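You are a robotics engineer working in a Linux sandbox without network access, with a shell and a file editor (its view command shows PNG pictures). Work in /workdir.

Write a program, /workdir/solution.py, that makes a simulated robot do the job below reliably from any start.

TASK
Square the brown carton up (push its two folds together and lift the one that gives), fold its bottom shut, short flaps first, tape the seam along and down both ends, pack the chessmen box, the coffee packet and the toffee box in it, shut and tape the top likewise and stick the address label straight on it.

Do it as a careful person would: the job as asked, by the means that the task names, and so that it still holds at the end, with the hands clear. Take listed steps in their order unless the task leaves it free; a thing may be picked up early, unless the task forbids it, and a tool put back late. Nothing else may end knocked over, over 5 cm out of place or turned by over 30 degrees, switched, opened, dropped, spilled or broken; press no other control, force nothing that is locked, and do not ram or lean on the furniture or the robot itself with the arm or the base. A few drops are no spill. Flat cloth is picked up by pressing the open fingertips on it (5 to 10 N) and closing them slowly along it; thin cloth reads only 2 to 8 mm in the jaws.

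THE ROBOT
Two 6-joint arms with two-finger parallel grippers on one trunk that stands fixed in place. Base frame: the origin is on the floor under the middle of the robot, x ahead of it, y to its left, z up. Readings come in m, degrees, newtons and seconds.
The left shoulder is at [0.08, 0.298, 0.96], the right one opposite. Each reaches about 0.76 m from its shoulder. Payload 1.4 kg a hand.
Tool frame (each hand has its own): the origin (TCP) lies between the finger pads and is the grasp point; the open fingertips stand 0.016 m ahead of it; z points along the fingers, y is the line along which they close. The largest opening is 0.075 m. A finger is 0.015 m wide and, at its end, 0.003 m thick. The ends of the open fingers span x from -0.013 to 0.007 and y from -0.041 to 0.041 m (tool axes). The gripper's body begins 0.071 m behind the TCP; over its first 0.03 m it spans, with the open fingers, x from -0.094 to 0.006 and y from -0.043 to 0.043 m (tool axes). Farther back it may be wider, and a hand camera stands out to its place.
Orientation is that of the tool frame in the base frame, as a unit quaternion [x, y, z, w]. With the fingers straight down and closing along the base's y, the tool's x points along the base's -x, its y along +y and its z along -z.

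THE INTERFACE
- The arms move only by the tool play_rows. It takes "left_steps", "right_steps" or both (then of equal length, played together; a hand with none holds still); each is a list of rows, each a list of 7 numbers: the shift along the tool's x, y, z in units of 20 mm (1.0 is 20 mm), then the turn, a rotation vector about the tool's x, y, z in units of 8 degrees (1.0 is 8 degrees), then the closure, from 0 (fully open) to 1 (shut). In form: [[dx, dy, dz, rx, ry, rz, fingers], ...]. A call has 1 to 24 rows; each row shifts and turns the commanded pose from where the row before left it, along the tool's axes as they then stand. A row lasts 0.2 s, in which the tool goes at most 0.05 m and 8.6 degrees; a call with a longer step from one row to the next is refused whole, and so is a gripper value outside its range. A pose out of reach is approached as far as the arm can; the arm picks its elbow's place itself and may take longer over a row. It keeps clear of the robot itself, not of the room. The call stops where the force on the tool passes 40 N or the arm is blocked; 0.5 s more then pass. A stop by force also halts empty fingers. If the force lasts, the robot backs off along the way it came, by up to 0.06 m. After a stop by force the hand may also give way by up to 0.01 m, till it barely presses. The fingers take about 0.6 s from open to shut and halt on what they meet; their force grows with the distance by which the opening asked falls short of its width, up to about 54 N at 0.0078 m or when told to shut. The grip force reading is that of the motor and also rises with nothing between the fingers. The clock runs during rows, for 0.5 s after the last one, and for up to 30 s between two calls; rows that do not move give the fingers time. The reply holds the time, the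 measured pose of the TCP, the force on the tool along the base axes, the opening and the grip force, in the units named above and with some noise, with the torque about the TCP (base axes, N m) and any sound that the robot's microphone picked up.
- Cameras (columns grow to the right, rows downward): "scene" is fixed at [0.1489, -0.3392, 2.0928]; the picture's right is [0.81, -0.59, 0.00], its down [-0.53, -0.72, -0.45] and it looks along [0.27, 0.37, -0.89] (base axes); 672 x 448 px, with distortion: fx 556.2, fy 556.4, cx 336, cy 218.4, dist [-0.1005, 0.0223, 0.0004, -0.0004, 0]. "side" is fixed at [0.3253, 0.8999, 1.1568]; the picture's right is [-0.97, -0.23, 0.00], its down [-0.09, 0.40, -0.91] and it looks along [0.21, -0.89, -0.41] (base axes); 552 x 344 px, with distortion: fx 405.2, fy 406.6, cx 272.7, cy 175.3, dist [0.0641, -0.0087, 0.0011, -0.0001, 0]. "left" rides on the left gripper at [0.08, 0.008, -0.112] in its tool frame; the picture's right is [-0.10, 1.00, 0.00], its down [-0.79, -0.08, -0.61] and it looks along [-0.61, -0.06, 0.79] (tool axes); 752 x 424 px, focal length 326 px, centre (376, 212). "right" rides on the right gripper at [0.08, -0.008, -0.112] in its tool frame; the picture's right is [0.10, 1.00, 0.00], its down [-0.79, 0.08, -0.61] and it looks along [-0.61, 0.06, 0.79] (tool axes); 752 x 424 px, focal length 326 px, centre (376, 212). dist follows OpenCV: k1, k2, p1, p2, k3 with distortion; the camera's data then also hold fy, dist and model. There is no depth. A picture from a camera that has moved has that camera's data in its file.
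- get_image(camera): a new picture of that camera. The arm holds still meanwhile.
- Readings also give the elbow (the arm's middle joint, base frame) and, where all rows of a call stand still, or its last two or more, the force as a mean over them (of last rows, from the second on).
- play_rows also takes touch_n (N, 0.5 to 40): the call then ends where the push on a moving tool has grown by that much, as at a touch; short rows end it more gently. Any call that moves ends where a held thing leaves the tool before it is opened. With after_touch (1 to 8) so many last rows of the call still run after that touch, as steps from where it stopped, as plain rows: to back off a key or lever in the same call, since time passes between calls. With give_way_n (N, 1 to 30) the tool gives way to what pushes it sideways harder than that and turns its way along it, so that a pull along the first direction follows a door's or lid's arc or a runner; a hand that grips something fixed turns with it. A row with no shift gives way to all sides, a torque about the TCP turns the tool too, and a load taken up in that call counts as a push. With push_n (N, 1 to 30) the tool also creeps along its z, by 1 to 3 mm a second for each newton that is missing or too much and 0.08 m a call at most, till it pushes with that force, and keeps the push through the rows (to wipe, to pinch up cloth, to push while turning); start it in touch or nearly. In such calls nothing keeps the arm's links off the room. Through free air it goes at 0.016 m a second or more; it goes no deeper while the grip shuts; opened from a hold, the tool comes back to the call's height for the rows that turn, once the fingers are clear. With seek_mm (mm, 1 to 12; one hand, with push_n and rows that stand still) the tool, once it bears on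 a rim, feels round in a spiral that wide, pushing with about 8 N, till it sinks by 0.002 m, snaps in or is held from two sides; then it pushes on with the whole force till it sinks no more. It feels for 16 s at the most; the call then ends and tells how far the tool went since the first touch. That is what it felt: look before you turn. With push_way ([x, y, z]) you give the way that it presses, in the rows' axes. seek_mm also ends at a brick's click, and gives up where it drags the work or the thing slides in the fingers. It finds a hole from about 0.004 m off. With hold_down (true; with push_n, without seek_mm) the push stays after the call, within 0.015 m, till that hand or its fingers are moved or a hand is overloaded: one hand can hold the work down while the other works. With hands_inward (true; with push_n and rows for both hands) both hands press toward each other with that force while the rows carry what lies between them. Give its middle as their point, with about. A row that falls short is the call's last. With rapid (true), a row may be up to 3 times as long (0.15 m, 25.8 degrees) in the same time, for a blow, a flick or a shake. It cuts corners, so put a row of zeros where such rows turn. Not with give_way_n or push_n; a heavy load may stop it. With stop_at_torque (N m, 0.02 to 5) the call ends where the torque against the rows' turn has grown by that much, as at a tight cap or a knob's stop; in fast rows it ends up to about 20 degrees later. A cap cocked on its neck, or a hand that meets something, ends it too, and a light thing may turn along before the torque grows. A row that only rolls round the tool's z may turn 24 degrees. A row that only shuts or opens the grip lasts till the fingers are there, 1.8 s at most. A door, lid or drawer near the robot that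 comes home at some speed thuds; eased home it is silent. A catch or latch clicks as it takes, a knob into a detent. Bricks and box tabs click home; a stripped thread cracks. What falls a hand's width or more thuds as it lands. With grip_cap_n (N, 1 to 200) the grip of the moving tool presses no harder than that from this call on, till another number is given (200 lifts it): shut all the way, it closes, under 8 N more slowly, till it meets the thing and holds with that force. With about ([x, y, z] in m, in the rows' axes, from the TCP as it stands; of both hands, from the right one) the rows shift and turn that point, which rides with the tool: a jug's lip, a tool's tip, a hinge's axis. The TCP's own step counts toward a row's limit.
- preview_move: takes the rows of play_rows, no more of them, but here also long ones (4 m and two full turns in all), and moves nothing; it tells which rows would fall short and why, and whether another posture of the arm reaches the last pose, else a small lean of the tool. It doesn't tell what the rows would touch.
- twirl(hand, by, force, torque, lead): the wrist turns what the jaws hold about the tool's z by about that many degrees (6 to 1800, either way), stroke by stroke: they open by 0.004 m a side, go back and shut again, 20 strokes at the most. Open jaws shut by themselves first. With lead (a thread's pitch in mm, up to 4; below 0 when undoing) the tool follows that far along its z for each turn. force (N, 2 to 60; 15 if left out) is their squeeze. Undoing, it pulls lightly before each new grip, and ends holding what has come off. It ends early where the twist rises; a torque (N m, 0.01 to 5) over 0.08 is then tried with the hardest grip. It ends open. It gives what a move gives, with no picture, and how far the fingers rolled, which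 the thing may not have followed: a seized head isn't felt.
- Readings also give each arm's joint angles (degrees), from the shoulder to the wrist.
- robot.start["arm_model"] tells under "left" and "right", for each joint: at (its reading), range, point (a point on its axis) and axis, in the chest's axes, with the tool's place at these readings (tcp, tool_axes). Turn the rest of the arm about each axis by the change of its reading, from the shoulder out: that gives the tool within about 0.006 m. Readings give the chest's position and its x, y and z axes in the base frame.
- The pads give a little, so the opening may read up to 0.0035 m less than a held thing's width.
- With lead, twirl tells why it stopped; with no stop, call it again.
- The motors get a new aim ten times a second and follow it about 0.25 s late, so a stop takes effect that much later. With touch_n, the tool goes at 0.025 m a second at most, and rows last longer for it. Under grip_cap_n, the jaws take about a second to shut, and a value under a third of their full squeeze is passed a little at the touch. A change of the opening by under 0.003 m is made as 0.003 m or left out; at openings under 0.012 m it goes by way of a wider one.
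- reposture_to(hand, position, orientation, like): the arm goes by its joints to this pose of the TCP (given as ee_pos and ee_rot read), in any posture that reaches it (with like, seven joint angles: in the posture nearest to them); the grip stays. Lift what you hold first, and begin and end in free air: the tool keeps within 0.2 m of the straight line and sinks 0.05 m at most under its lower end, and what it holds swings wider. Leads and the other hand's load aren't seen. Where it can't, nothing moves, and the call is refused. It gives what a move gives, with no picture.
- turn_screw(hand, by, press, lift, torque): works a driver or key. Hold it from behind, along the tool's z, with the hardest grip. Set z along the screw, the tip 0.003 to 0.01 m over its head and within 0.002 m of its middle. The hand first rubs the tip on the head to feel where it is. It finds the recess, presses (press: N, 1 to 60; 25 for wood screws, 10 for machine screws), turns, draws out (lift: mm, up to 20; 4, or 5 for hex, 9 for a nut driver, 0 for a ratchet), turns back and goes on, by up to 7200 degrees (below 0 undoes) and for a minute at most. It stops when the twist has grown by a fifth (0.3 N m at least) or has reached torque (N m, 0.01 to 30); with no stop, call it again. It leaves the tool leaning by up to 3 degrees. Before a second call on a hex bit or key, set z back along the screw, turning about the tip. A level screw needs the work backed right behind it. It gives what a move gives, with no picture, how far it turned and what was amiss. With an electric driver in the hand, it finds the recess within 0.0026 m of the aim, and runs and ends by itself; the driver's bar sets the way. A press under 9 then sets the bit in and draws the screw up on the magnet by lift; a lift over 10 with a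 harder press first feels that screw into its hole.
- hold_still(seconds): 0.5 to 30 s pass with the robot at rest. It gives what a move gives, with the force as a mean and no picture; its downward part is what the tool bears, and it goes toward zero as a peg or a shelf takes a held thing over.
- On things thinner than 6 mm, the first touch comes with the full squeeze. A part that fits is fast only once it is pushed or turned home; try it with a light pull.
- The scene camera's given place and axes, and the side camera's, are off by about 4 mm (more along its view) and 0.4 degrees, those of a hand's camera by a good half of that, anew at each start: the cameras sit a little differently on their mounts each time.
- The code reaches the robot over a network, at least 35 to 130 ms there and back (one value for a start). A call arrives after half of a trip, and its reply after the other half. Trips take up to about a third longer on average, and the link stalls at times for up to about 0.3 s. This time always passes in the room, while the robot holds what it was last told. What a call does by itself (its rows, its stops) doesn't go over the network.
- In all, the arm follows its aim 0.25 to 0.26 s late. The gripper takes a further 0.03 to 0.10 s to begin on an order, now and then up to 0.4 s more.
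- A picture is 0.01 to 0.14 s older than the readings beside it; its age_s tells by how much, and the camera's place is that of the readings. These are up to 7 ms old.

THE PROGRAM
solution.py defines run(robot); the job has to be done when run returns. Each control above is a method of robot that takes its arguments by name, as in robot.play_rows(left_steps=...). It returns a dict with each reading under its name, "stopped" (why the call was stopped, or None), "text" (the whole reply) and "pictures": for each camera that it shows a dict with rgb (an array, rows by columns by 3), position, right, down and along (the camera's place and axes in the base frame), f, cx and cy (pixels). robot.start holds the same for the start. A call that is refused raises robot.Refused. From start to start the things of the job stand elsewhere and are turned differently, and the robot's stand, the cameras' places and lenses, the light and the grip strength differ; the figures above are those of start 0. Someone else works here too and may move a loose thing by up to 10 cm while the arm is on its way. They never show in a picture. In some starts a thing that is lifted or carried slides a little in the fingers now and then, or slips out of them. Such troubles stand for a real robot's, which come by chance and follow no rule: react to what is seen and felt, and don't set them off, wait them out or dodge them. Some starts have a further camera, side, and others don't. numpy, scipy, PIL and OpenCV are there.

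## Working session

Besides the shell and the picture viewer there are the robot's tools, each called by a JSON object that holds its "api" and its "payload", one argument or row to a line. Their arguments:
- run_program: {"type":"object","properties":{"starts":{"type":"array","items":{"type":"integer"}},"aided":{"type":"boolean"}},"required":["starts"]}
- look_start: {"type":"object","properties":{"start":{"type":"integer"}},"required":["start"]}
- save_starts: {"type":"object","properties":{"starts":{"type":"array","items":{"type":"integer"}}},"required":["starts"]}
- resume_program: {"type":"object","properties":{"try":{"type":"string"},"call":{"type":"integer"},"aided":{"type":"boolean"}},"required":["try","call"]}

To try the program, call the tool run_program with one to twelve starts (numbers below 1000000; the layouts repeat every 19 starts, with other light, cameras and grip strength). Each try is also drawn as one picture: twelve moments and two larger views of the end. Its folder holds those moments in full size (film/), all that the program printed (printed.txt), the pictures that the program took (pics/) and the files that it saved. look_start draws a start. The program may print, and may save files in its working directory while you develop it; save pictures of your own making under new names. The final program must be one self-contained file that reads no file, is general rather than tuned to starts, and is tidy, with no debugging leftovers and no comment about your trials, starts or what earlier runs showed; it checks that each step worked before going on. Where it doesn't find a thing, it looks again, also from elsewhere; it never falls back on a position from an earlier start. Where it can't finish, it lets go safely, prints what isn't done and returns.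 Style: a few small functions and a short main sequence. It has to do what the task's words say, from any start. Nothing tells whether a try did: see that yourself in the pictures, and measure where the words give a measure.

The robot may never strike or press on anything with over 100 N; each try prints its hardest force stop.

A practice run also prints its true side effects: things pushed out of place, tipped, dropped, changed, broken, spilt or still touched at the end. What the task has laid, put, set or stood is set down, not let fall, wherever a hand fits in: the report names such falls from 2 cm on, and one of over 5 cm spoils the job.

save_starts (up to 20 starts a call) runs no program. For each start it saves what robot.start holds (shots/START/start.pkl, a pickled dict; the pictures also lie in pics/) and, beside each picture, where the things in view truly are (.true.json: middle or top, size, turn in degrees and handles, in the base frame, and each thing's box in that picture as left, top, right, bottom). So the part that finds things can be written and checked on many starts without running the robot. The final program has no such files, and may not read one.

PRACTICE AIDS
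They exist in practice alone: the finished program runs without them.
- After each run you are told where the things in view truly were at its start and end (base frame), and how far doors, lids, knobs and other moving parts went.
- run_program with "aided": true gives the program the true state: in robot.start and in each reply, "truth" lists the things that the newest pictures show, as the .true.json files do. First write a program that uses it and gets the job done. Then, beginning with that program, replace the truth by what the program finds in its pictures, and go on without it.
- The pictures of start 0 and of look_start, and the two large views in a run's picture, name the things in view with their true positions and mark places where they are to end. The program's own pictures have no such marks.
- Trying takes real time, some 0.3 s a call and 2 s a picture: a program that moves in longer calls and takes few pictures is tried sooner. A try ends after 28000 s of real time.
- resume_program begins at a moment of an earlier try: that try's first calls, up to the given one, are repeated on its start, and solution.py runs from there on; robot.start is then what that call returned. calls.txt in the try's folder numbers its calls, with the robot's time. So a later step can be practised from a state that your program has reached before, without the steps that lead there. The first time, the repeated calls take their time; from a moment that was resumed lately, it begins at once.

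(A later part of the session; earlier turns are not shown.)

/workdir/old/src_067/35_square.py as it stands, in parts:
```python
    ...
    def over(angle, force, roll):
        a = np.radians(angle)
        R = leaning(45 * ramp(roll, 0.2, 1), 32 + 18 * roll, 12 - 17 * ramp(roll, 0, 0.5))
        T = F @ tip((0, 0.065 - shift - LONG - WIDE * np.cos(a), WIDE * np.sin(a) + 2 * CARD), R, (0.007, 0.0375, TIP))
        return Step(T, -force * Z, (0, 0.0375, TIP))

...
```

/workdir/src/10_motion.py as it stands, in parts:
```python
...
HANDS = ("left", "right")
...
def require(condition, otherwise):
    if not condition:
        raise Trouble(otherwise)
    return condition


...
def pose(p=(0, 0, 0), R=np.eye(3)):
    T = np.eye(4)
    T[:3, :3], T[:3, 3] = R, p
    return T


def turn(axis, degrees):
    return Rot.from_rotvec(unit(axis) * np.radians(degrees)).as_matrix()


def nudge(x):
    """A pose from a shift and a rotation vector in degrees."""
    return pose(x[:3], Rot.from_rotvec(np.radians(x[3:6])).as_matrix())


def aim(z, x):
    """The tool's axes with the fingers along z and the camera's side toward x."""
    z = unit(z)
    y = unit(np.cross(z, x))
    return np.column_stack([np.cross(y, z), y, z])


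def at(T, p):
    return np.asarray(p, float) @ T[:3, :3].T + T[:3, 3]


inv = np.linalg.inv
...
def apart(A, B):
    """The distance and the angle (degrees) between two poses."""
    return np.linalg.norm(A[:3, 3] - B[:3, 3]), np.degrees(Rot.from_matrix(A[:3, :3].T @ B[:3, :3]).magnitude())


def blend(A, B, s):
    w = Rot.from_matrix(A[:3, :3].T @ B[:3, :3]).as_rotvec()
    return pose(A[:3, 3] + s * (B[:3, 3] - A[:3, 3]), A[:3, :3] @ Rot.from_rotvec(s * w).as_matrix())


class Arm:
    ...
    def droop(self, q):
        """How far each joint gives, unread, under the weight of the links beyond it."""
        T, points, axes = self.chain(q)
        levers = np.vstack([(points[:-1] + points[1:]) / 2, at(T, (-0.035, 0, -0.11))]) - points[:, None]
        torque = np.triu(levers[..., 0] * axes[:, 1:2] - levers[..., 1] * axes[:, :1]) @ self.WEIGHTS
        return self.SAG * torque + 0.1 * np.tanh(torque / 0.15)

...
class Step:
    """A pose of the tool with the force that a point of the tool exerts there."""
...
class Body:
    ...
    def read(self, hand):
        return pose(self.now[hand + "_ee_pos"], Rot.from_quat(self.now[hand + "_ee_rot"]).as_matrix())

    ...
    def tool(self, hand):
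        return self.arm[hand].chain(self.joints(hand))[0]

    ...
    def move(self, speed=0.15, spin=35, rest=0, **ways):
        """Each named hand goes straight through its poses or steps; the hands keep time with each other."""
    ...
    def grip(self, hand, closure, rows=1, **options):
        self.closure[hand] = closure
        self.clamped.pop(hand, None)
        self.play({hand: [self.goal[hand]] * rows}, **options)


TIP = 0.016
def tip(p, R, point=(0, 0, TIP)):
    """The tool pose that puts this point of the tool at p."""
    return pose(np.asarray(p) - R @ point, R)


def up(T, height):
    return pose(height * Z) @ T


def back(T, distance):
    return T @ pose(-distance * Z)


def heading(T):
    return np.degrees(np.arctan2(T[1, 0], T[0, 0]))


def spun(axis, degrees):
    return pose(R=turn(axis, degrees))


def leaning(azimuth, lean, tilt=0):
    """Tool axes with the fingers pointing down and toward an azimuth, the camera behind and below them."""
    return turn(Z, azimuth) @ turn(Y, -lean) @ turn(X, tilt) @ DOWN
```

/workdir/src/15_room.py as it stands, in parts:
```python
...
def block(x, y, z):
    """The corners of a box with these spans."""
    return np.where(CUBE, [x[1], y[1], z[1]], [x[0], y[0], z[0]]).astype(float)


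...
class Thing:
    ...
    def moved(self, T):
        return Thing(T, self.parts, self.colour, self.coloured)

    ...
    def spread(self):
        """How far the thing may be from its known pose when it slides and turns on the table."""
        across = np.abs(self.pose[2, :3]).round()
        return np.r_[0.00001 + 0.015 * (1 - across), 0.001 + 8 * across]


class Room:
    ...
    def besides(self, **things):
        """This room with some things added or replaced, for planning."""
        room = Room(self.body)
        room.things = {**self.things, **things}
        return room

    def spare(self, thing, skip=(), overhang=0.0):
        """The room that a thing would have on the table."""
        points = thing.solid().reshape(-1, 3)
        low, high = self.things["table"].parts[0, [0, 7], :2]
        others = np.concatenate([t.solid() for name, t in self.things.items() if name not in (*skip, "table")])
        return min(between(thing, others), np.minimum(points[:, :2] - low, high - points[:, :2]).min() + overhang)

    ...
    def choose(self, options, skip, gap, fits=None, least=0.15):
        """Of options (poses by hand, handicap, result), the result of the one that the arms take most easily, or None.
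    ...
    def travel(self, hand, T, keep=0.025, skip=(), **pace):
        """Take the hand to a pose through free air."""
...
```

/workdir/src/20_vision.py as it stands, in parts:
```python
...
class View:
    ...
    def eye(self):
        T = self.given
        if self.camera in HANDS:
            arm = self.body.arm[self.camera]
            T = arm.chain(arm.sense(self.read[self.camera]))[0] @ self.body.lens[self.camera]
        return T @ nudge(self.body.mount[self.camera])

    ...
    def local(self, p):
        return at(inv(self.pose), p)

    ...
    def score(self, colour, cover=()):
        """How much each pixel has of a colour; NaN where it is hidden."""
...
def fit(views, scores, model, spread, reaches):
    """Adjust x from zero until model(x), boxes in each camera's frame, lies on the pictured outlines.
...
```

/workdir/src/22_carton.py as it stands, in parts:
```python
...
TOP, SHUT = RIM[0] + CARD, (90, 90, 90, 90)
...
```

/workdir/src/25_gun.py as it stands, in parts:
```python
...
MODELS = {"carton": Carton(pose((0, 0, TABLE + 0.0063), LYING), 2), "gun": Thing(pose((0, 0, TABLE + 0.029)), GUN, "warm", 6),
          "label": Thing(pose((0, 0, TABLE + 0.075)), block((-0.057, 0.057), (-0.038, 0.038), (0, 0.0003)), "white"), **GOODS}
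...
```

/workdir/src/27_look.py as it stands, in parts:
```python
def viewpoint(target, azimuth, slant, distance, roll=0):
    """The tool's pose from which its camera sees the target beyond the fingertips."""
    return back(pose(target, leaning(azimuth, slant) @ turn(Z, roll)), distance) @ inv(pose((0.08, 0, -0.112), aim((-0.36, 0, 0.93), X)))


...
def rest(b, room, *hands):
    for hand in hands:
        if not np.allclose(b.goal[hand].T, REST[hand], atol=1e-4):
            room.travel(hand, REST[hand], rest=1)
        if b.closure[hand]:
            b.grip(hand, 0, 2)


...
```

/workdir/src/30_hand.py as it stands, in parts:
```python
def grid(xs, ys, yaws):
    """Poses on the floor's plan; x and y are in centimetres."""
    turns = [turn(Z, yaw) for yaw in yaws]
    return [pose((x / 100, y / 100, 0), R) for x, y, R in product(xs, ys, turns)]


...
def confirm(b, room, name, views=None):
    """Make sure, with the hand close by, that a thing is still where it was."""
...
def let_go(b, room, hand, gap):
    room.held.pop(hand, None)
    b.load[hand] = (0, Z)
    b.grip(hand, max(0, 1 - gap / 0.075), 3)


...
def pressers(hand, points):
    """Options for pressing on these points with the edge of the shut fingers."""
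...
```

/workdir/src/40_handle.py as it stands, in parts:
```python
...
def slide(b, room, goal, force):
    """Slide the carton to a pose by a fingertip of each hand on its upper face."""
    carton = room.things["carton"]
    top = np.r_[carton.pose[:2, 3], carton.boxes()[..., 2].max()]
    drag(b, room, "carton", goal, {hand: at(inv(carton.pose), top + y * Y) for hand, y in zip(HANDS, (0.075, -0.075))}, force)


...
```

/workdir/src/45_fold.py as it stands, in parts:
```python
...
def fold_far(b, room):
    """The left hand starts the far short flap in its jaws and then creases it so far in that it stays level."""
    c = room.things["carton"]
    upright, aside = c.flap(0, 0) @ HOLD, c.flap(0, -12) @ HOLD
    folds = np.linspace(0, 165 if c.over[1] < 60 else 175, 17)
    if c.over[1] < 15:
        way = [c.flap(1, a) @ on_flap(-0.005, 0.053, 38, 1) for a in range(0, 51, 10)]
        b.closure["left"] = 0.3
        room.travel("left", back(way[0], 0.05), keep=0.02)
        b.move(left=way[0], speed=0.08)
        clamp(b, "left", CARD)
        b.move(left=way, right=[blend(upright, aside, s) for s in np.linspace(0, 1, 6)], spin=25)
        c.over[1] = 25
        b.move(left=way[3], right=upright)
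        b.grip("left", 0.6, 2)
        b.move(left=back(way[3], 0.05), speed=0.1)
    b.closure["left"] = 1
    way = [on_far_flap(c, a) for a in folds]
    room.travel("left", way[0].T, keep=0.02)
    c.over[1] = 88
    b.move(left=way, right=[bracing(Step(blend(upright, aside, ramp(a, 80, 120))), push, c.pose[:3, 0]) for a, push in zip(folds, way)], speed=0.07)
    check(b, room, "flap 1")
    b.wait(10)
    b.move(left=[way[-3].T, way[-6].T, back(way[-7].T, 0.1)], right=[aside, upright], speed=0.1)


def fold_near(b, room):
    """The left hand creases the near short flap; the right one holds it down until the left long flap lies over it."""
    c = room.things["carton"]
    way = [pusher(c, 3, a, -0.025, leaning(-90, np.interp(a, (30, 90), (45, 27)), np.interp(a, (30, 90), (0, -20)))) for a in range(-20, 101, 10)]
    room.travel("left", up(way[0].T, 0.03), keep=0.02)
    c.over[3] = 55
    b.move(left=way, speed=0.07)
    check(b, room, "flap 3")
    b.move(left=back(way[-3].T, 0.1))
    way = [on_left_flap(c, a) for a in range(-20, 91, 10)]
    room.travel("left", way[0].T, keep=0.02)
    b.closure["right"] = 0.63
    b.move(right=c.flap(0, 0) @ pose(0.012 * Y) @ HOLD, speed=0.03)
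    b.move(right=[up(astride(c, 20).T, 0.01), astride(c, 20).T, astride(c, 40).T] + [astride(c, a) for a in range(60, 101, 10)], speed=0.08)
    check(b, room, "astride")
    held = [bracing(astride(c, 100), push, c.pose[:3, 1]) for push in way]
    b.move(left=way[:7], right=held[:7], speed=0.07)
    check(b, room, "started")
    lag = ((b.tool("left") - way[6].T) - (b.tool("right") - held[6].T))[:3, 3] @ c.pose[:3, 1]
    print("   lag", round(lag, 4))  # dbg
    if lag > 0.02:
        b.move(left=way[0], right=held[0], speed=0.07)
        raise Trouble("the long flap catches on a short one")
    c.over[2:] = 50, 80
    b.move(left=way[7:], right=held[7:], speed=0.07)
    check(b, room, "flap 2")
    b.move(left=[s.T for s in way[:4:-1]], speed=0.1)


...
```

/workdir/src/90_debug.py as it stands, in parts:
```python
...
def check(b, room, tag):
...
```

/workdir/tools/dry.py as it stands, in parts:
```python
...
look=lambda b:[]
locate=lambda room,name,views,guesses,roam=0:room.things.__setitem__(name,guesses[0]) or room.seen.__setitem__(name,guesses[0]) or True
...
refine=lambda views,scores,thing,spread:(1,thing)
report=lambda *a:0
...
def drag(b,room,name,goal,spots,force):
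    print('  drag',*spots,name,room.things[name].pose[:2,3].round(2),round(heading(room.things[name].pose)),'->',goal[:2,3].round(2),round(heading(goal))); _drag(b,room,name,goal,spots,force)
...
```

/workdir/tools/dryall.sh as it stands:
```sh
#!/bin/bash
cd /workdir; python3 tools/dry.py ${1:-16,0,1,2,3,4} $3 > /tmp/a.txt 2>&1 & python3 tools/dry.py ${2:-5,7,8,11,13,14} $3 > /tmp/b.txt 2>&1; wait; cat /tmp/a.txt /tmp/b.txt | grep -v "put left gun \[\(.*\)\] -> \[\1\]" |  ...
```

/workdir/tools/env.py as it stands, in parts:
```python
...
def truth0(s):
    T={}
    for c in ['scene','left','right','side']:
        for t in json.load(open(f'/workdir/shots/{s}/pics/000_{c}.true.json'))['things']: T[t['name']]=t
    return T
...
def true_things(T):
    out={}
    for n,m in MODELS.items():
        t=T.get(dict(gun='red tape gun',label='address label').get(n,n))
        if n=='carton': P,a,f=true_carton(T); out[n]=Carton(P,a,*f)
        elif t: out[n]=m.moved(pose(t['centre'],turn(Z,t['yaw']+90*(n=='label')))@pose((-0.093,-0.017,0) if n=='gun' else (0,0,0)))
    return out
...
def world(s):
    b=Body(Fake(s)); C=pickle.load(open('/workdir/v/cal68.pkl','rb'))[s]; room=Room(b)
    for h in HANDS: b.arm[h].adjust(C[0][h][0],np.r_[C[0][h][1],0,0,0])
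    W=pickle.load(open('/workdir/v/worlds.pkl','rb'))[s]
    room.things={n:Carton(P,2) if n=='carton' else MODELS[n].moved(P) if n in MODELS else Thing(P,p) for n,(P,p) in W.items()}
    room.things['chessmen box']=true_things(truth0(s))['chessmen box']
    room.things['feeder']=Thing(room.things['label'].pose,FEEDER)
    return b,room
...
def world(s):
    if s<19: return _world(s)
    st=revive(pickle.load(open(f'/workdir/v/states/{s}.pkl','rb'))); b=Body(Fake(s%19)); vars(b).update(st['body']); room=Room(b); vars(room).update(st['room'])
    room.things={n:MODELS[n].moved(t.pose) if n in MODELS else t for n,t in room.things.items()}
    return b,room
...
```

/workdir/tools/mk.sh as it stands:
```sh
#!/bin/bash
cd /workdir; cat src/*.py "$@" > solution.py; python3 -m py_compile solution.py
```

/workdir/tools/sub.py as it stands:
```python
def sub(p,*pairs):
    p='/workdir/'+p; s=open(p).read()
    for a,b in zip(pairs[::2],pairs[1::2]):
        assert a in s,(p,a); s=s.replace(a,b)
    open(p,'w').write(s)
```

View /workdir/v/a.png

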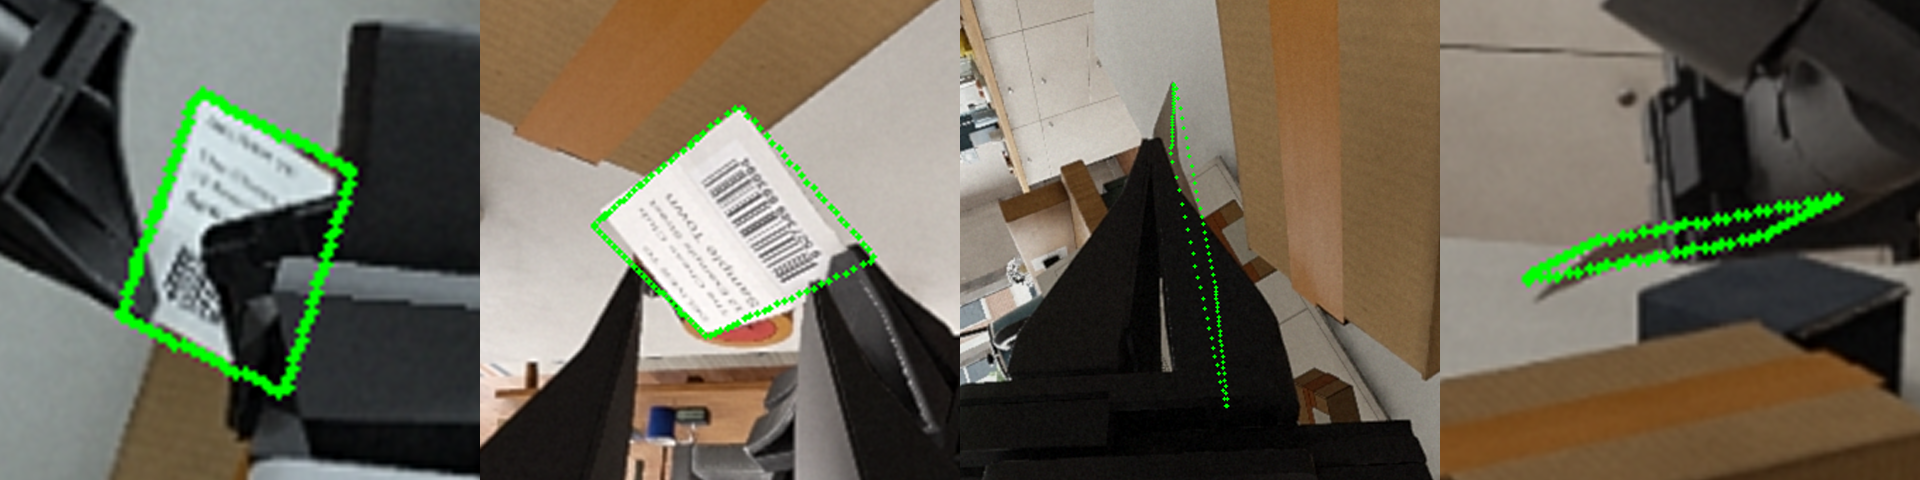

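```bash
cd /workdir; cat > /tmp/a.py <<'E'
exec(open('/workdir/tools/env.py').read())
def pinch(T, azimuth, pitch, depth=0.014, gap=0.0):
    return T @ tip((-0.043,0.038,0), turn(Z, azimuth) @ turn(Y, pitch) @ aim(X, -Y), (-0.017, gap / 2, TIP - depth))
for s in map(int,sys.argv[1].split(',')):
    b,room=world(16); tt=true_things(truth0(s)); L0=tt['label'].pose
    if L0[0,0]<0: L0=L0@spun(Z,180)
    room.things=dict(table=room.things['table'])
    out=[]
    for L in (L0,L0@pose((0.03,0.042,0))):
            row=[]
            for pitch in (42,50,58):
                ok=[az for az in range(-120,-74,5) if room.choose([({'left':[pinch(L,az,pitch,d,0.02) for d in (0.014,-0.02)]+[up(pinch(L,az,pitch,0),0.04)]},0,True)],(),0.022,least=0.2)]
                row.append(f"{min(ok):4d}..{max(ok):4d}" if ok else ' '*10)
            out.append(' '.join(row))
    print(f'{s:2d}',L0[:2,3].round(2),f'{heading(L):3.0f}',' | '.join(out),[bool(room.choose(pressers(h,[L0[:3,3],L[:3,3]]),('fingers',),0)) for h in HANDS],flush=True)
E
(python3 /tmp/a.py 0,1,2,3,4,5,6,7,8,9 >/tmp/a.txt & python3 /tmp/a.py 10,11,12,13,14,15,16,17,18 > /tmp/b.txt; wait; cat /tmp/a.txt /tmp/b.txt); sed -n 3,14p src/15_room.py; sed -n 26,28p src/15_room.py; grep -n "out of reach" -B12 -A8 src/10_motion.py | sed -n 1,60p
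```

```text
 0 [ 0.44 -0.09]   6 -120.. -75 -120.. -75 -120.. -75 | -120.. -75 -120.. -75 -120.. -75 [True, True]
 1 [ 0.37 -0.31]   8 -110.. -75 -105.. -75  -85.. -75 | -120.. -75 -115.. -75 -100.. -75 [True, True]
 2 [ 0.31 -0.16]  -2 -120..-105 -120.. -75 -120.. -75 | -120.. -80 -120.. -75 -120.. -75 [True, True]
 3 [ 0.36 -0.28]   2 -120.. -75 -115.. -75 -105.. -75 | -120.. -75 -115.. -75 -110.. -75 [True, True]
 4 [ 0.26 -0.2 ]   0            -120.. -85 -120.. -80 | -120..-115 -120.. -75 -120.. -75 [True, True]
 5 [ 0.31 -0.09]  -8 -120.. -90 -120.. -75 -120.. -75 | -120.. -75 -120.. -75 -120.. -75 [True, True]
 6 [ 0.36 -0.16]   0 -120.. -75 -120.. -75 -120.. -75 | -120.. -75 -120.. -75 -120.. -75 [True, True]
 7 [ 0.26 -0.2 ]   5            -120.. -90 -120.. -90 |            -120.. -75 -120.. -75 [True, True]
 8 [ 0.44 -0.13]   8 -120.. -75 -120.. -75 -120.. -75 | -120.. -75 -120.. -75 -120.. -75 [True, True]
 9 [ 0.3  -0.26]   0 -120..-110 -120.. -75 -120.. -75 | -120.. -90 -120.. -75 -120.. -75 [True, True]
10 [ 0.45 -0.04]   3 -120.. -75 -120.. -75 -120.. -75 | -120.. -75 -120.. -75 -120.. -75 [True, True]
11 [ 0.46 -0.16]   0 -115.. -75 -110.. -75 -110.. -75 | -110.. -75 -110.. -75 -105.. -75 [True, True]
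12 [ 0.4  -0.16]   0 -120.. -75 -120.. -75 -120.. -75 | -120.. -75 -120.. -75 -120.. -75 [True, True]
13 [ 0.26 -0.09]  11            -120..-100 -120.. -95 |            -120.. -80 -120.. -75 [True, True]
14 [ 0.23 -0.18]  -4                                  | -120..-120 -120.. -75 -120.. -75 [True, True]
15 [ 0.43 -0.26]  -5 -100.. -75  -90.. -75  -75.. -75 |  -95.. -75  -90.. -75  -80.. -75 [True, True]
16 [ 0.36 -0.26]   0 -120.. -75 -115.. -75 -110.. -75 | -120.. -75 -120.. -75 -115.. -75 [True, True]
17 [ 0.37 -0.08] -31 -105.. -75 -105.. -75 -110.. -75 |  -95.. -75  -95.. -75 -100.. -75 [True, True]
18 [ 0.39 -0.14]  32 -120.. -75 -120.. -75 -120.. -75 | -120.. -75 -120.. -75 -120.. -75 [True, True]
def hand_balls():
    """Balls (x, y, z, radius, finger's side) that fill the gripper, in its tool frame."""
    balls = [(x, y, -0.084, 0.015, 0) for x in np.linspace(-0.082, -0.006, 5) for y in np.linspace(-0.031, 0.031, 4)]
    balls += [(-0.044, 0, z, 0.03, 0) for z in (-0.115, -0.14, -0.166)]
    balls += [(x, 0, -0.126, 0.007, 0) for x in (0, 0.02, 0.04, 0.06)] + [(0.09, 0, -0.126, 0.021, 0)]
    for depth in (0.002, 0.012, 0.024, 0.036, 0.048, 0.06, 0.074):
        r, back = 0.0015 + 0.12 * depth, -0.001 - 0.7 * depth - 5.5 * depth ** 2
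        balls += [(x, side * r, TIP - depth, r, side) for side in (-1, 1) for x in np.linspace(0.007 - r, back, 2 + int(depth / 0.015))]
    return np.array(balls)


HAND = hand_balls()
TRUNK = np.array([block((-0.12, 0.16), (-0.47, 0.47), (0.79, 0.877)), block((-0.08, 0), (-0.04, 0.04), (0.87, 2))]
                 + [block((0.02, 0.12), (y - 0.045, y + 0.045), (0.87, 1)) for y in (-0.3, 0.3)])

95-        out = np.array([np.cos(a[0]), self.side * np.sin(a[0]), 0])
96-        across = np.array([-out[1], out[0], 0])
97-        upper, fore, link, bend = (np.sin(t) * out + np.cos(t) * Z for t in (a[1], a[1] + a[2] - self.crook, a[1:4].sum(), a[1:4].sum() + np.pi / 2))
98-        base, shoulder, elbow, wrist, centre = self.base + np.cumsum([0 * Z, self.inset * out, self.upper * upper, self.fore * fore, self.link * link], axis=0)
99-        z = np.sin(a[4]) * link + self.side * np.cos(a[4]) * across
100-        y = np.sin(a[4]) * across - self.side * np.cos(a[4]) * link
101-        c, s = np.cos(a[5]), self.side * np.sin(a[5])
102-        R = np.column_stack([c * bend + s * y, c * y - s * bend, z])
103-        axes = np.array([self.side * Z, across, across, across, self.side * bend, self.side * z])
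104-        return self.seat @ pose(centre - R @ self.centre, R), at(self.seat, [base, shoulder, elbow, wrist, centre, centre]), axes @ self.seat[:3, :3].T
105-
106-    def solve(self, T):
107:        """Joint angles for a tool pose, and how many degrees they keep from their limits (below 0: out of reach)."""
108-        T = self.unseat @ T
109-        reach = at(T, self.centre) - self.base
110-        yaw = np.arctan2(reach[1], reach[0])
111-        out, across = np.array([[np.cos(yaw), np.sin(yaw), 0], [-np.sin(yaw), np.cos(yaw), 0]])
112-        z = T[:3, 2]
113-        pitch = np.pi - np.arctan2(z @ out, -z[2])
114-        bend = np.cos(pitch) * out - np.sin(pitch) * Z
115-        r, h = reach @ out - self.inset - self.link * np.sin(pitch), reach[2] - self.link * np.cos(pitch)
--
132-        """The true joint angles at which the robot reads this pose."""
133-        q = self.solve(self.seat @ T)[0] + self.offset
134-        return q + self.droop(q)
135-
136-    def jacobian(self, q):
137-        T, points, axes = self.chain(q)
138-        return np.vstack([np.cross(axes, T[:3, 3] - points).T, axes.T])
139-
140-    def order(self, T, wrench):
141-        """The pose to command so that the soft arm is truly at T while it exerts this force and torque."""
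142-        q, margin = self.solve(T)
143-        if margin < -3:
144:            raise Trouble("a pose is out of reach")
145-        q = q - self.offset - self.droop(q) + wrench @ self.jacobian(q) / self.STIFFNESS
146-        return self.unseat @ self.chain(np.clip(q, self.range[:, 0] + [1, 1, 18, 1, 1, 1], self.range[:, 1] - 1))[0]
147-
148-
149-class Step:
150-    """A pose of the tool with the force that a point of the tool exerts there."""
151-
152-    def __init__(self, T, force=(0, 0, 0), point=(0, 0, 0.016)):
--
205-    def order(self, hand, step):
206-        weight, centre = self.load[hand]
207-        return self.arm[hand].order(step.T, step.wrench + Step(step.T, weight * Z, centre).wrench)
208-
209-    def play(self, tracks, **options):
210-        """Play the steps, one a row where they are short enough. Losing touch with what isn't clamped doesn't end them."""
211-        lines = [{h: self.order(h, step) for h, step in zip(tracks, steps)} for steps in zip(*tracks.values())]
212-        while lines:
213-            lines = list(short_steps([self.told, *lines]))
214-            rows = {h + "_steps": [row(a[h], b[h], self.closure[h]) for a, b in zip([self.told, *lines], lines[:24])] for h in tracks}
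215-            self.now = self.robot.play_rows(**rows, **options)
216-            self.heard += str(self.now.get("heard", ""))
217:            why = self.now["stopped"] or next((f"{k}: {v}" for k, v in self.now.items() if "out of reach" in k), None)
218-            self.told.update(lines[:24][-1])
219-            if why:
220-                self.told, self.astray = {h: self.read(h) for h in HANDS}, set(HANDS)
```

```bash
cd /workdir; cat > src/60_label.py <<'E'


STUCK, NIP = pose((0, 0.028, TOP)), np.array([-0.043, 0.038, 0])
HOVER = STUCK @ pose((-0.02, -0.02, 0.085))


def pinch(T, azimuth, pitch, depth=0.014, gap=0.0):
    """The left hand with its lower finger under the free left corner of a label in the pose T, clear of the feeder."""
    return T @ tip(NIP, turn(Z, azimuth) @ turn(Y, pitch) @ aim(X, -Y), (-0.016, gap / 2, TIP - depth))


def wiper(T, azimuth, x, y=-0.012, z=0.0):
    return T @ STUCK @ tip((x, y, z), leaning(azimuth, 50), (0.007, 0, TIP))


def pinch_angles(room, least, *cartons):
    """The left hand's azimuth and pitch with which it can take the label and lay it on cartons in these poses, or None."""
    label = room.things["label"].pose
    options = [({"left": [pinch(label, azimuth, pitch, depth, 0.02) for depth in (0.014, -0.02)] + [up(pinch(label, azimuth, pitch, 0), 0.04)]
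                 + [pinch(T @ place, azimuth + error, 27) for T in cartons for place in (HOVER, up(STUCK, 0.03)) for error in (-6, 6)]},
                abs(pitch - 45) / 100 + abs(azimuth + 95) / 100, (azimuth, pitch)) for azimuth, pitch in product(range(-115, -74, 5), (42, 50, 57))]
    return room.choose(options, ("label", "feeder"), 0.022, least=least)


def label_angles(room, least):
    """The left hand's azimuth and pitch on the label and the right hand's azimuth on the carton, or None."""
    T = room.things["carton"].pose
    options = [({"right": [wiper(T, azimuth, *p) for p in ((0.02, -0.08, 0.03), (0.05,), (-0.05, 0.012))]}, -azimuth / 400, (azimuth,)) for azimuth in range(30, 91, 10)]
    left, right = pinch_angles(room, least, T), room.choose(options, ("label", "feeder", "fingers"), 0.03, least=least)
    return left and right and left + right


def take_label(b, room, azimuth, pitch):
    b.closure["left"] = 0.71
    room.travel("right", pose((0.36, -0.46, 0.98), leaning(30, 20)))
    room.travel("left", pinch(room.things["label"].pose, azimuth, pitch, -0.02, 0.01), keep=0.015, rest=2)
    hand = partial(pinch, confirm(b, room, "label").pose, azimuth, pitch)
    b.move(left=[hand(-0.015, 0.01), hand(0.002, 0.01), hand(0.014, 0.02)], speed=0.025, rest=1)
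    check(b, room, "under")
    b.grip("left", 1, 3)
    check(b, room, "pinched")
    room.held["left"] = ("label", pinch(np.eye(4), azimuth, 0))
    b.move(left=[up(hand(0.014, 0.02), 0.03), up(hand(0), 0.04)], speed=0.05)
    b.move(left=up(hand(-0.04), 0.045), speed=0.08)


def hanging(T, droop):
    """The label as strips that hang from its near end; T is its pose if it were flat."""
    T, strips = T @ pose(-0.057 * X), []
    for share in (0, 1, 0.45, 0.1):
        T = T @ spun(Y, share * droop)
        strips.append(at(T, block((0, 0.0285), (-0.038, 0.038), (0, 0.0003))))
        T = T @ pose(0.0285 * X)
    return np.array(strips)


def held_label(b, room, views):
    """The pose that the label in the left hand would have if it didn't droop."""
    def flat(x):
        return b.tool("left") @ inv(room.held["left"][1]) @ pose(NIP) @ nudge(x) @ pose(-NIP)

    def fitted(droop):
        return fit(views, [v.score("white") for v in views], lambda x: [v.local(hanging(flat(x), droop + x[6])) for v in views],
                   np.array([0.004, 0.004, 0.002, 7, 5, 5, 5]), (0.02, 0.012, 0.006, 0.003, 0.003))

    x, met = max(map(fitted, (3, 10, 17)), key=lambda found: found[1])
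    report(room, "label", MODELS["label"].moved(flat(x)), met, 0)  # dbg
    print("   hangs", (x * [1e3, 1e3, 1e3, 1, 1, 1, 1]).round(1))  # dbg
    if met <= 0.45 and locate(room, "label", look(b), [room.things["label"]]):
        let_go(b, room, "left", 0.03)
    require(met > 0.45, "the label isn't in the fingers")
    return flat(x)


def landing(hand, label, place):
    """The hand's way that sets the label on its lower edge and rolls it down into the place."""
    low, tilt = at(label, NIP * (1, -1, 1)), pose(R=Rot.align_vectors([Z], [label[:3, 2]])[0].as_matrix())
    rolls = [pose(low) @ blend(np.eye(4), tilt, s) @ pose(-low) for s in np.linspace(0, 1, 6)]
    return [place @ inv(rolls[-1] @ label) @ tip(at(roll @ hand, TIP * Z), hand[:3, :3]) for roll in rolls[:-1]]


def stick_label(b, room, wiping):
    """Lay the label down, hold it with the right fingertips while the left hand lets go, and wipe it flat."""
    hover = room.things["carton"].pose @ HOVER
    room.travel("left", hover @ room.held["left"][1] @ spun(X, -27), keep=0.05)
    b.closure["right"] = 0
    room.travel("right", viewpoint(at(hover, -0.025 * Z), 70, 42, 0.34), rest=2)
    views = look(b)
    way = landing(b.tool("left"), held_label(b, room, [v for v in views if v.camera in ("scene", "right")]), confirm(b, room, "carton", views).pose @ STUCK)
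    hand = partial(wiper, room.things["carton"].pose, wiping)
    b.closure["right"] = 0.6
    room.travel("right", hand(0.02, -0.1, 0.03))
    b.move(left=[up(way[0], 0.035), *way], speed=0.03)
    check(b, room, "laid")
    b.move(right=[hand(0.025, z=0.02), hand(0.025), Step(hand(0.025), -8 * Z)], speed=0.06, rest=2)
    let_go(b, room, "left", 0.019)
    del room.things["label"]
    b.move(left=up(back(way[-1], 0.04), -0.01), speed=0.02)
    check(b, room, "out")
    rest(b, room, "left")
    b.move(right=[Step(hand(-0.04, 0.012), -8 * Z), hand(-0.04, 0.012), hand(-0.04, 0, 0.015), hand(0.05, 0, 0.015), hand(0.05, 0),
                  Step(hand(0.05, 0), -8 * Z), Step(hand(-0.05, 0), -8 * Z), hand(-0.05, 0), hand(-0.05, 0, 0.03)], speed=0.05)
    rest(b, room, "right")
    check(b, room, "wiped")


def check_label(b, room):
    views = look(b)
    place = MODELS["label"].moved(confirm(b, room, "carton", views).pose @ STUCK)
    met, label = refine(views, [v.score("white") for v in views], place, place.spread())
    report(room, "label", label, met, 0)  # dbg
    print("   label off", np.round(apart(label.pose, place.pose), 3))  # dbg
    require(met > 0.5 and apart(label.pose, place.pose)[1] < 8, "the label isn't straight on the carton")


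def address(b, room):
    """Stick the label on; first slide it, or the carton, to where the hands have room for that."""
    def good(carton):
        return room.spare(carton, ("carton",), 0.05) > 0.015 and label_angles(room.besides(carton=carton), 0.4)

    if "label" not in room.things:
        return check_label(b, room)
    if not room.held and not pinch_angles(room, 0.4):
        drag(b, room, "label", room.things["label"].pose @ pose((0.03, 0.045, 0)), {"left": (0, 0, 0)}, 3)
    for _ in range(3):
        if not room.held and not label_angles(room, 0.2):
            carton = room.things["carton"]
            goals = sorted((pose(carton.pose[:3, 3]) @ T for T in grid(range(-2, 9, 2), range(0, 17, 2), range(10, 51, 10))), key=partial(effort, carton.pose))
            slide(b, room, require(next(filter(good, map(carton.moved, goals)), None), "there is no room to stick the label on").pose, 10)
    azimuth, pitch, wiping = require(label_angles(room, 0.1), "the carton doesn't slide")
    print("label", azimuth, pitch, wiping)  # dbg
    if not room.held:
        take_label(b, room, azimuth, pitch)
    stick_label(b, room, wiping)
    check_label(b, room)
E
cat tools/dry.py | head -60; sed -n '/def grip/,/^$/p' src/10_motion.py; tools/dryall.sh 14,4,13,1 7,0,34,11 | sed 's/work.*lag [-.0]*;//' 
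```

```text
"""dry.py LAYOUTS [first last] [-v]: runs the steps on a phantom robot."""
exec(open('/workdir/tools/env.py').read())
import time,io,contextlib
VERB='-v' in sys.argv; A=[a for a in sys.argv[1:] if a[0]!='-']
def phantom(s):
    b,room=world(s); b.now=dict(b.now); Q={}
    def setp(h,T): Q[h]=b.arm[h].solve(T)[0]; b.goal[h]=Step(T)
    for h in HANDS: setp(h,REST[h])
    b.joints=lambda h:Q[h]; b.opening=lambda h:room.things[room.held[h][0]].size[1]*(room.held[h][0]!='label') if h in room.held else 0.075*(1-b.closure[h])
    b.wait=lambda s:None; b.W={}; b.rows=0
    def note(k,v,where):
        if v<b.W.get(k,(99,))[0]: b.W[k]=(v,where)
    def play(tracks,**o):
        st=[f for f in traceback.extract_stack() if '/src/' in f.filename and not any(x in f.filename for x in('10_','15_','80_'))]; where='/'.join(f'{f.name}:{f.lineno}' for f in st[-2:])
        G={h:room.gauge(h,('carton','fingers',*HANDS,*[n for n in room.things if n in MODELS and st and st[-1].name in('pick','put','clamp','let_go')])) for h in tracks}
        for steps in zip(*tracks.values()):
            b.rows+=1
            for h,s_ in zip(tracks,steps):
                b.arm[h].order(s_.T,s_.wrench); Q[h],m=b.arm[h].solve(s_.T); note('m'+h[0],m,where); b.goal[h]=s_
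            for h in tracks:
                if h not in room.held or st and st[-1].name not in('pick','put'): note('room',G[h](Q[h])*1000,h[0]+' '+where)
            (c1,r1),(c2,r2)=(room.shape(h,Q[h]) for h in HANDS); note('arms',(cdist(c1,c2)-r1[:,None]-r2).min()*1000,where)
        b.heard+='rip'+'snap'*('tape_far_end' in where and b.heard=='')
    room.seen['carton']=room.things['carton']; b.play=play; b.dry=lambda tag:None
    return b,room
look=lambda b:[]
locate=lambda room,name,views,guesses,roam=0:room.things.__setitem__(name,guesses[0]) or room.seen.__setitem__(name,guesses[0]) or True
actual_grip=lambda v,t:TAPING
View=lambda *a:0
bare_spots=lambda *a:0
level_fingertip=lambda *a:0.003
refine=lambda views,scores,thing,spread:(1,thing)
report=lambda *a:0
def clamp(b,hand,width,force=0): b.grip(hand,1,6); b.clamped[hand]=width
_lead=lead_roller
def lead_roller(*a,**k):
    p=_lead(*a,**k); return p-0.02*Z*(p[0]>0.135)
_put=put
def put(b,room,hand,T):
    print('  put',hand,room.held[hand][0],room.things[room.held[hand][0]].pose[:2,3].round(2),'->',T[:2,3].round(2),round(heading(T)),room.ease); _put(b,room,hand,T)
_drag=drag
def drag(b,room,name,goal,spots,force):
    print('  drag',*spots,name,room.things[name].pose[:2,3].round(2),round(heading(room.things[name].pose)),'->',goal[:2,3].round(2),round(heading(goal))); _drag(b,room,name,goal,spots,force)
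if __name__=='__main__':
  for s in map(int,A[0].split(',')):
    b,room=phantom(s); print('#### layout',s)
    for k,(text,step) in list(enumerate(STEPS))[1:int(A[1])+1 if len(A)>1 else 99]:
        b.W={}; t=time.time(); err_=None
        try: free_hands(b,room); review(b,room); step(b,room)
        except Trouble as e: err_=str(e)+' @ '+'/'.join(f'{f.name}:{f.lineno}' for f in traceback.extract_tb(sys.exc_info()[2]) if '/src/' in f.filename)
        bad={k_:(round(v),w) for k_,(v,w) in b.W.items() if VERB or v<dict(arms=22,room=5).get(k_,3)}
        if bad or err_ or VERB or time.time()-t>8: print(f' {k} {text[:14]} {time.time()-t:.0f}s',*[f'{k_}={v}({w})' for k_,(v,w) in bad.items()],'!! '+err_ if err_ else '')
        if err_: break
    print('  rows',b.rows)
    def grip(self, hand, closure, rows=1, **options):
        self.closure[hand] = closure
        self.clamped.pop(hand, None)
        self.play({hand: [self.goal[hand]] * rows}, **options)


## 14; drag left label [.23 -.18] -3 -> [.27 -.13] -3;label -110 42 60;Traceback (most recent call last):; File "/workdir/tools/dry.py", line 49, in <module>; try: free_hands(b,room); review(b,room); step(b,room); ~~~~^^^^^^^^; File "/workdir/src/60_label.py", line 134, in address; stick_label(b, room, wiping); ~~~~~~~~~~~^^^^^^^^^^^^^^^^^; File "/workdir/src/60_label.py", line 89, in stick_label; way = landing(b.tool("left"), held_label(b, room, [v for v in views if v.camera in ("scene", "right")]), confirm(b, room, "carton", views).pose @ STUCK); ~~~~~~~~~~^^^^^^^^^^^^^^^^^^^^^^^^^^^^^^^^^^^^^^^^^^^^^^^^^^^^^^^^^^^^^^^; File "/workdir/src/60_label.py", line 66, in held_label; x, met = max(map(fitted, (3, 10, 17)), key=lambda found: found[1]); ~~~^^^^^^^^^^^^^^^^^^^^^^^^^^^^^^^^^^^^^^^^^^^^^^^^^^^^^^; File "/workdir/src/60_label.py",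 line 63, in fitted; return fit(views, [v.score("white") for v in views], lambda x: [v.local(hanging(flat(x), droop + x[6])) for v in views],; np.array([.004, .004, .002, 7, 5, 5, 5]), (.02, .012, .006, .003, .003)); File "/workdir/src/20_vision.py", line 126, in fit; seen, shown = zip(*(match(view, score, boxes, reach) for view, score, boxes in zip(views, scores, model(x)))); ^^^^^^^^^^^;ValueError: not enough values to unpack (expected 2, got 0);
## 7;label -105 42 60; 12 stick the labe 1s mr=-2(address:134/stick_label:87) room=-23(l address:133/take_label:43) !! a pose is out of reach @ address:134/stick_label:87/travel:164/swing:255/order:144;
## 0; drag left label [.43 -.09] 6 -> [.46 -.04] 6; drag left right carton [.39 .11] 48 -> [.39 .15] 40;label -105 57 60; 12 stick the labe 1s mr=-2(address:134/stick_label:87) room=-34(l address:133/take_label:43) !! a pose is out of reach @ address:134/stick_label:87/travel:164/swing:255/order:144;
## 34;label -100 42 60;Traceback (most recent call last):; File "/workdir/tools/dry.py", line 49, in <module>; try: free_hands(b,room); review(b,room); step(b,room); ~~~~^^^^^^^^; File "/workdir/src/60_label.py", line 134, in address; stick_label(b, room, wiping); ~~~~~~~~~~~^^^^^^^^^^^^^^^^^; File "/workdir/src/60_label.py", line 89, in stick_label; way = landing(b.tool("left"), held_label(b, room, [v for v in views if v.camera in ("scene", "right")]), confirm(b, room, "carton", views).pose @ STUCK); ~~~~~~~~~~^^^^^^^^^^^^^^^^^^^^^^^^^^^^^^^^^^^^^^^^^^^^^^^^^^^^^^^^^^^^^^^; File "/workdir/src/60_label.py", line 66, in held_label; x, met = max(map(fitted, (3, 10, 17)), key=lambda found: found[1]); ~~~^^^^^^^^^^^^^^^^^^^^^^^^^^^^^^^^^^^^^^^^^^^^^^^^^^^^^^; File "/workdir/src/60_label.py", line 63, in fitted; return fit(views, [v.score("white")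 for v in views], lambda x: [v.local(hanging(flat(x), droop + x[6])) for v in views],; np.array([.004, .004, .002, 7, 5, 5, 5]), (.02, .012, .006, .003, .003)); File "/workdir/src/20_vision.py", line 126, in fit; seen, shown = zip(*(match(view, score, boxes, reach) for view, score, boxes in zip(views, scores, model(x)))); ^^^^^^^^^^^;ValueError: not enough values to unpack (expected 2, got 0);
```

```bash
cd /workdir; python3 - <<'E'
import sys; sys.path.insert(0,'tools')
from sub import sub
sub('src/60_label.py','''    room.travel("right", viewpoint(at(hover, -0.025 * Z), 70, 42, 0.34), rest=2)
''','''    sights = [(viewpoint(at(hover, -0.025 * Z), azimuth, slant, 0.34, roll), slant / 30 - azimuth / 100) for azimuth, slant, roll in product((50, 70, 90), (40, 48, 56), (-60, -30, 0, 30))]
    room.travel("right", require(room.choose([({"right": [T]}, cost, [T]) for T, cost in sights], (), 0.075), "the label can't be looked at")[0], rest=2)
    print("   sight", room.ease)  # dbg
''','("label", "feeder"), 0.022, least=least)','("label", "feeder", "" if cartons else "carton"), 0.022, least=least)')
sub('tools/dry.py','report=lambda *a:0','report=lambda *a:0\nheld_label=lambda b,room,v:b.tool("left")@inv(room.held["left"][1])')
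E
tools/dryall.sh 14,4,13,1 7,0,34,11 | sed 's/work.*lag [-.0]*;//' 
```

```text
## 14; drag left label [.23 -.18] -3 -> [.27 -.13] -3;label -110 42 60; sight (1.0, .43);
## 4;label -115 50 60; sight (1.0, .43);
## 13;label -110 50 50; sight (1.0, .43);
## 1;label -110 42 60; sight (1.0, .43);
## 7;label -105 42 60; sight (1.0, .43); 12 stick the labe 1s room=-23(l address:135/take_label:43) arms=10(address:136/stick_label:97) ;
## 0; drag left right carton [.39 .11] 48 -> [.41 .13] 50;label -105 57 50; sight (1.0, .43); 12 stick the labe 1s room=-36(l address:135/take_label:43) arms=10(address:136/stick_label:97) ;
## 34;label -100 42 60; sight (1.0, .43); 12 stick the labe 1s ml=2(address:136/stick_label:100) room=-27(l address:135/take_label:43) arms=10(address:136/stick_label:97) ;
## 11;label -95 57 50; sight (1.0, .43); 12 stick the labe 1s room=-34(l address:135/take_label:43) arms=12(address:136/stick_label:97) ;
```

```bash
cd /workdir; grep -h " started " runs/079*/printed.txt runs/080*/printed.txt | cut -c1-190; python3 - <<'E'
import sys; sys.path.insert(0,'tools')
from sub import sub
sub('src/45_fold.py','165 if c.over[1] < 60 else 175','(165 if c.under[0] < 45 else 156) + 8 * (c.over[1] > 60)','way[:7], right=held[:7]','way[:9], right=held[:9]','way[6].T','way[8].T','held[6].T','held[8].T','lag > 0.02:','lag > 0.028:','way[7:], right=held[7:]','way[9:], right=held[9:]')
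E
tools/mk.sh; cp -r src old/src_081
```

```text
 started #191 [0.44  0.128 0.867] yaw=47.9 z=1.00 a=87 un=[0 1 1 0] ov=[ 2 93 23 93] | l [-9  7 -9] 3d F=[-6  5  3] o=0.0 | r [3 0 4] 1d F=[ 2 -5  3] o=28.0 
 started #509 [0.428 0.13  0.792] yaw=48.7 z=1.00 a=92 un=[90 90 90 90] ov=[  3 100  25  87] | l [-14  10 -14] 4d F=[-8  8  2] o=0.0 | r [3 4 6] 2d F=[ 0 -5  9] o=28.0 
 started #552 [0.414 0.114 0.792] yaw=48.5 z=1.00 a=93 un=[90 90 90 90] ov=[ 2 99 37 91] | l [-1 -1  0] 1d F=[-4  3  4] o=0.0 | r [1 3 3] 1d F=[ 0 -6 13] o=27.7 
```

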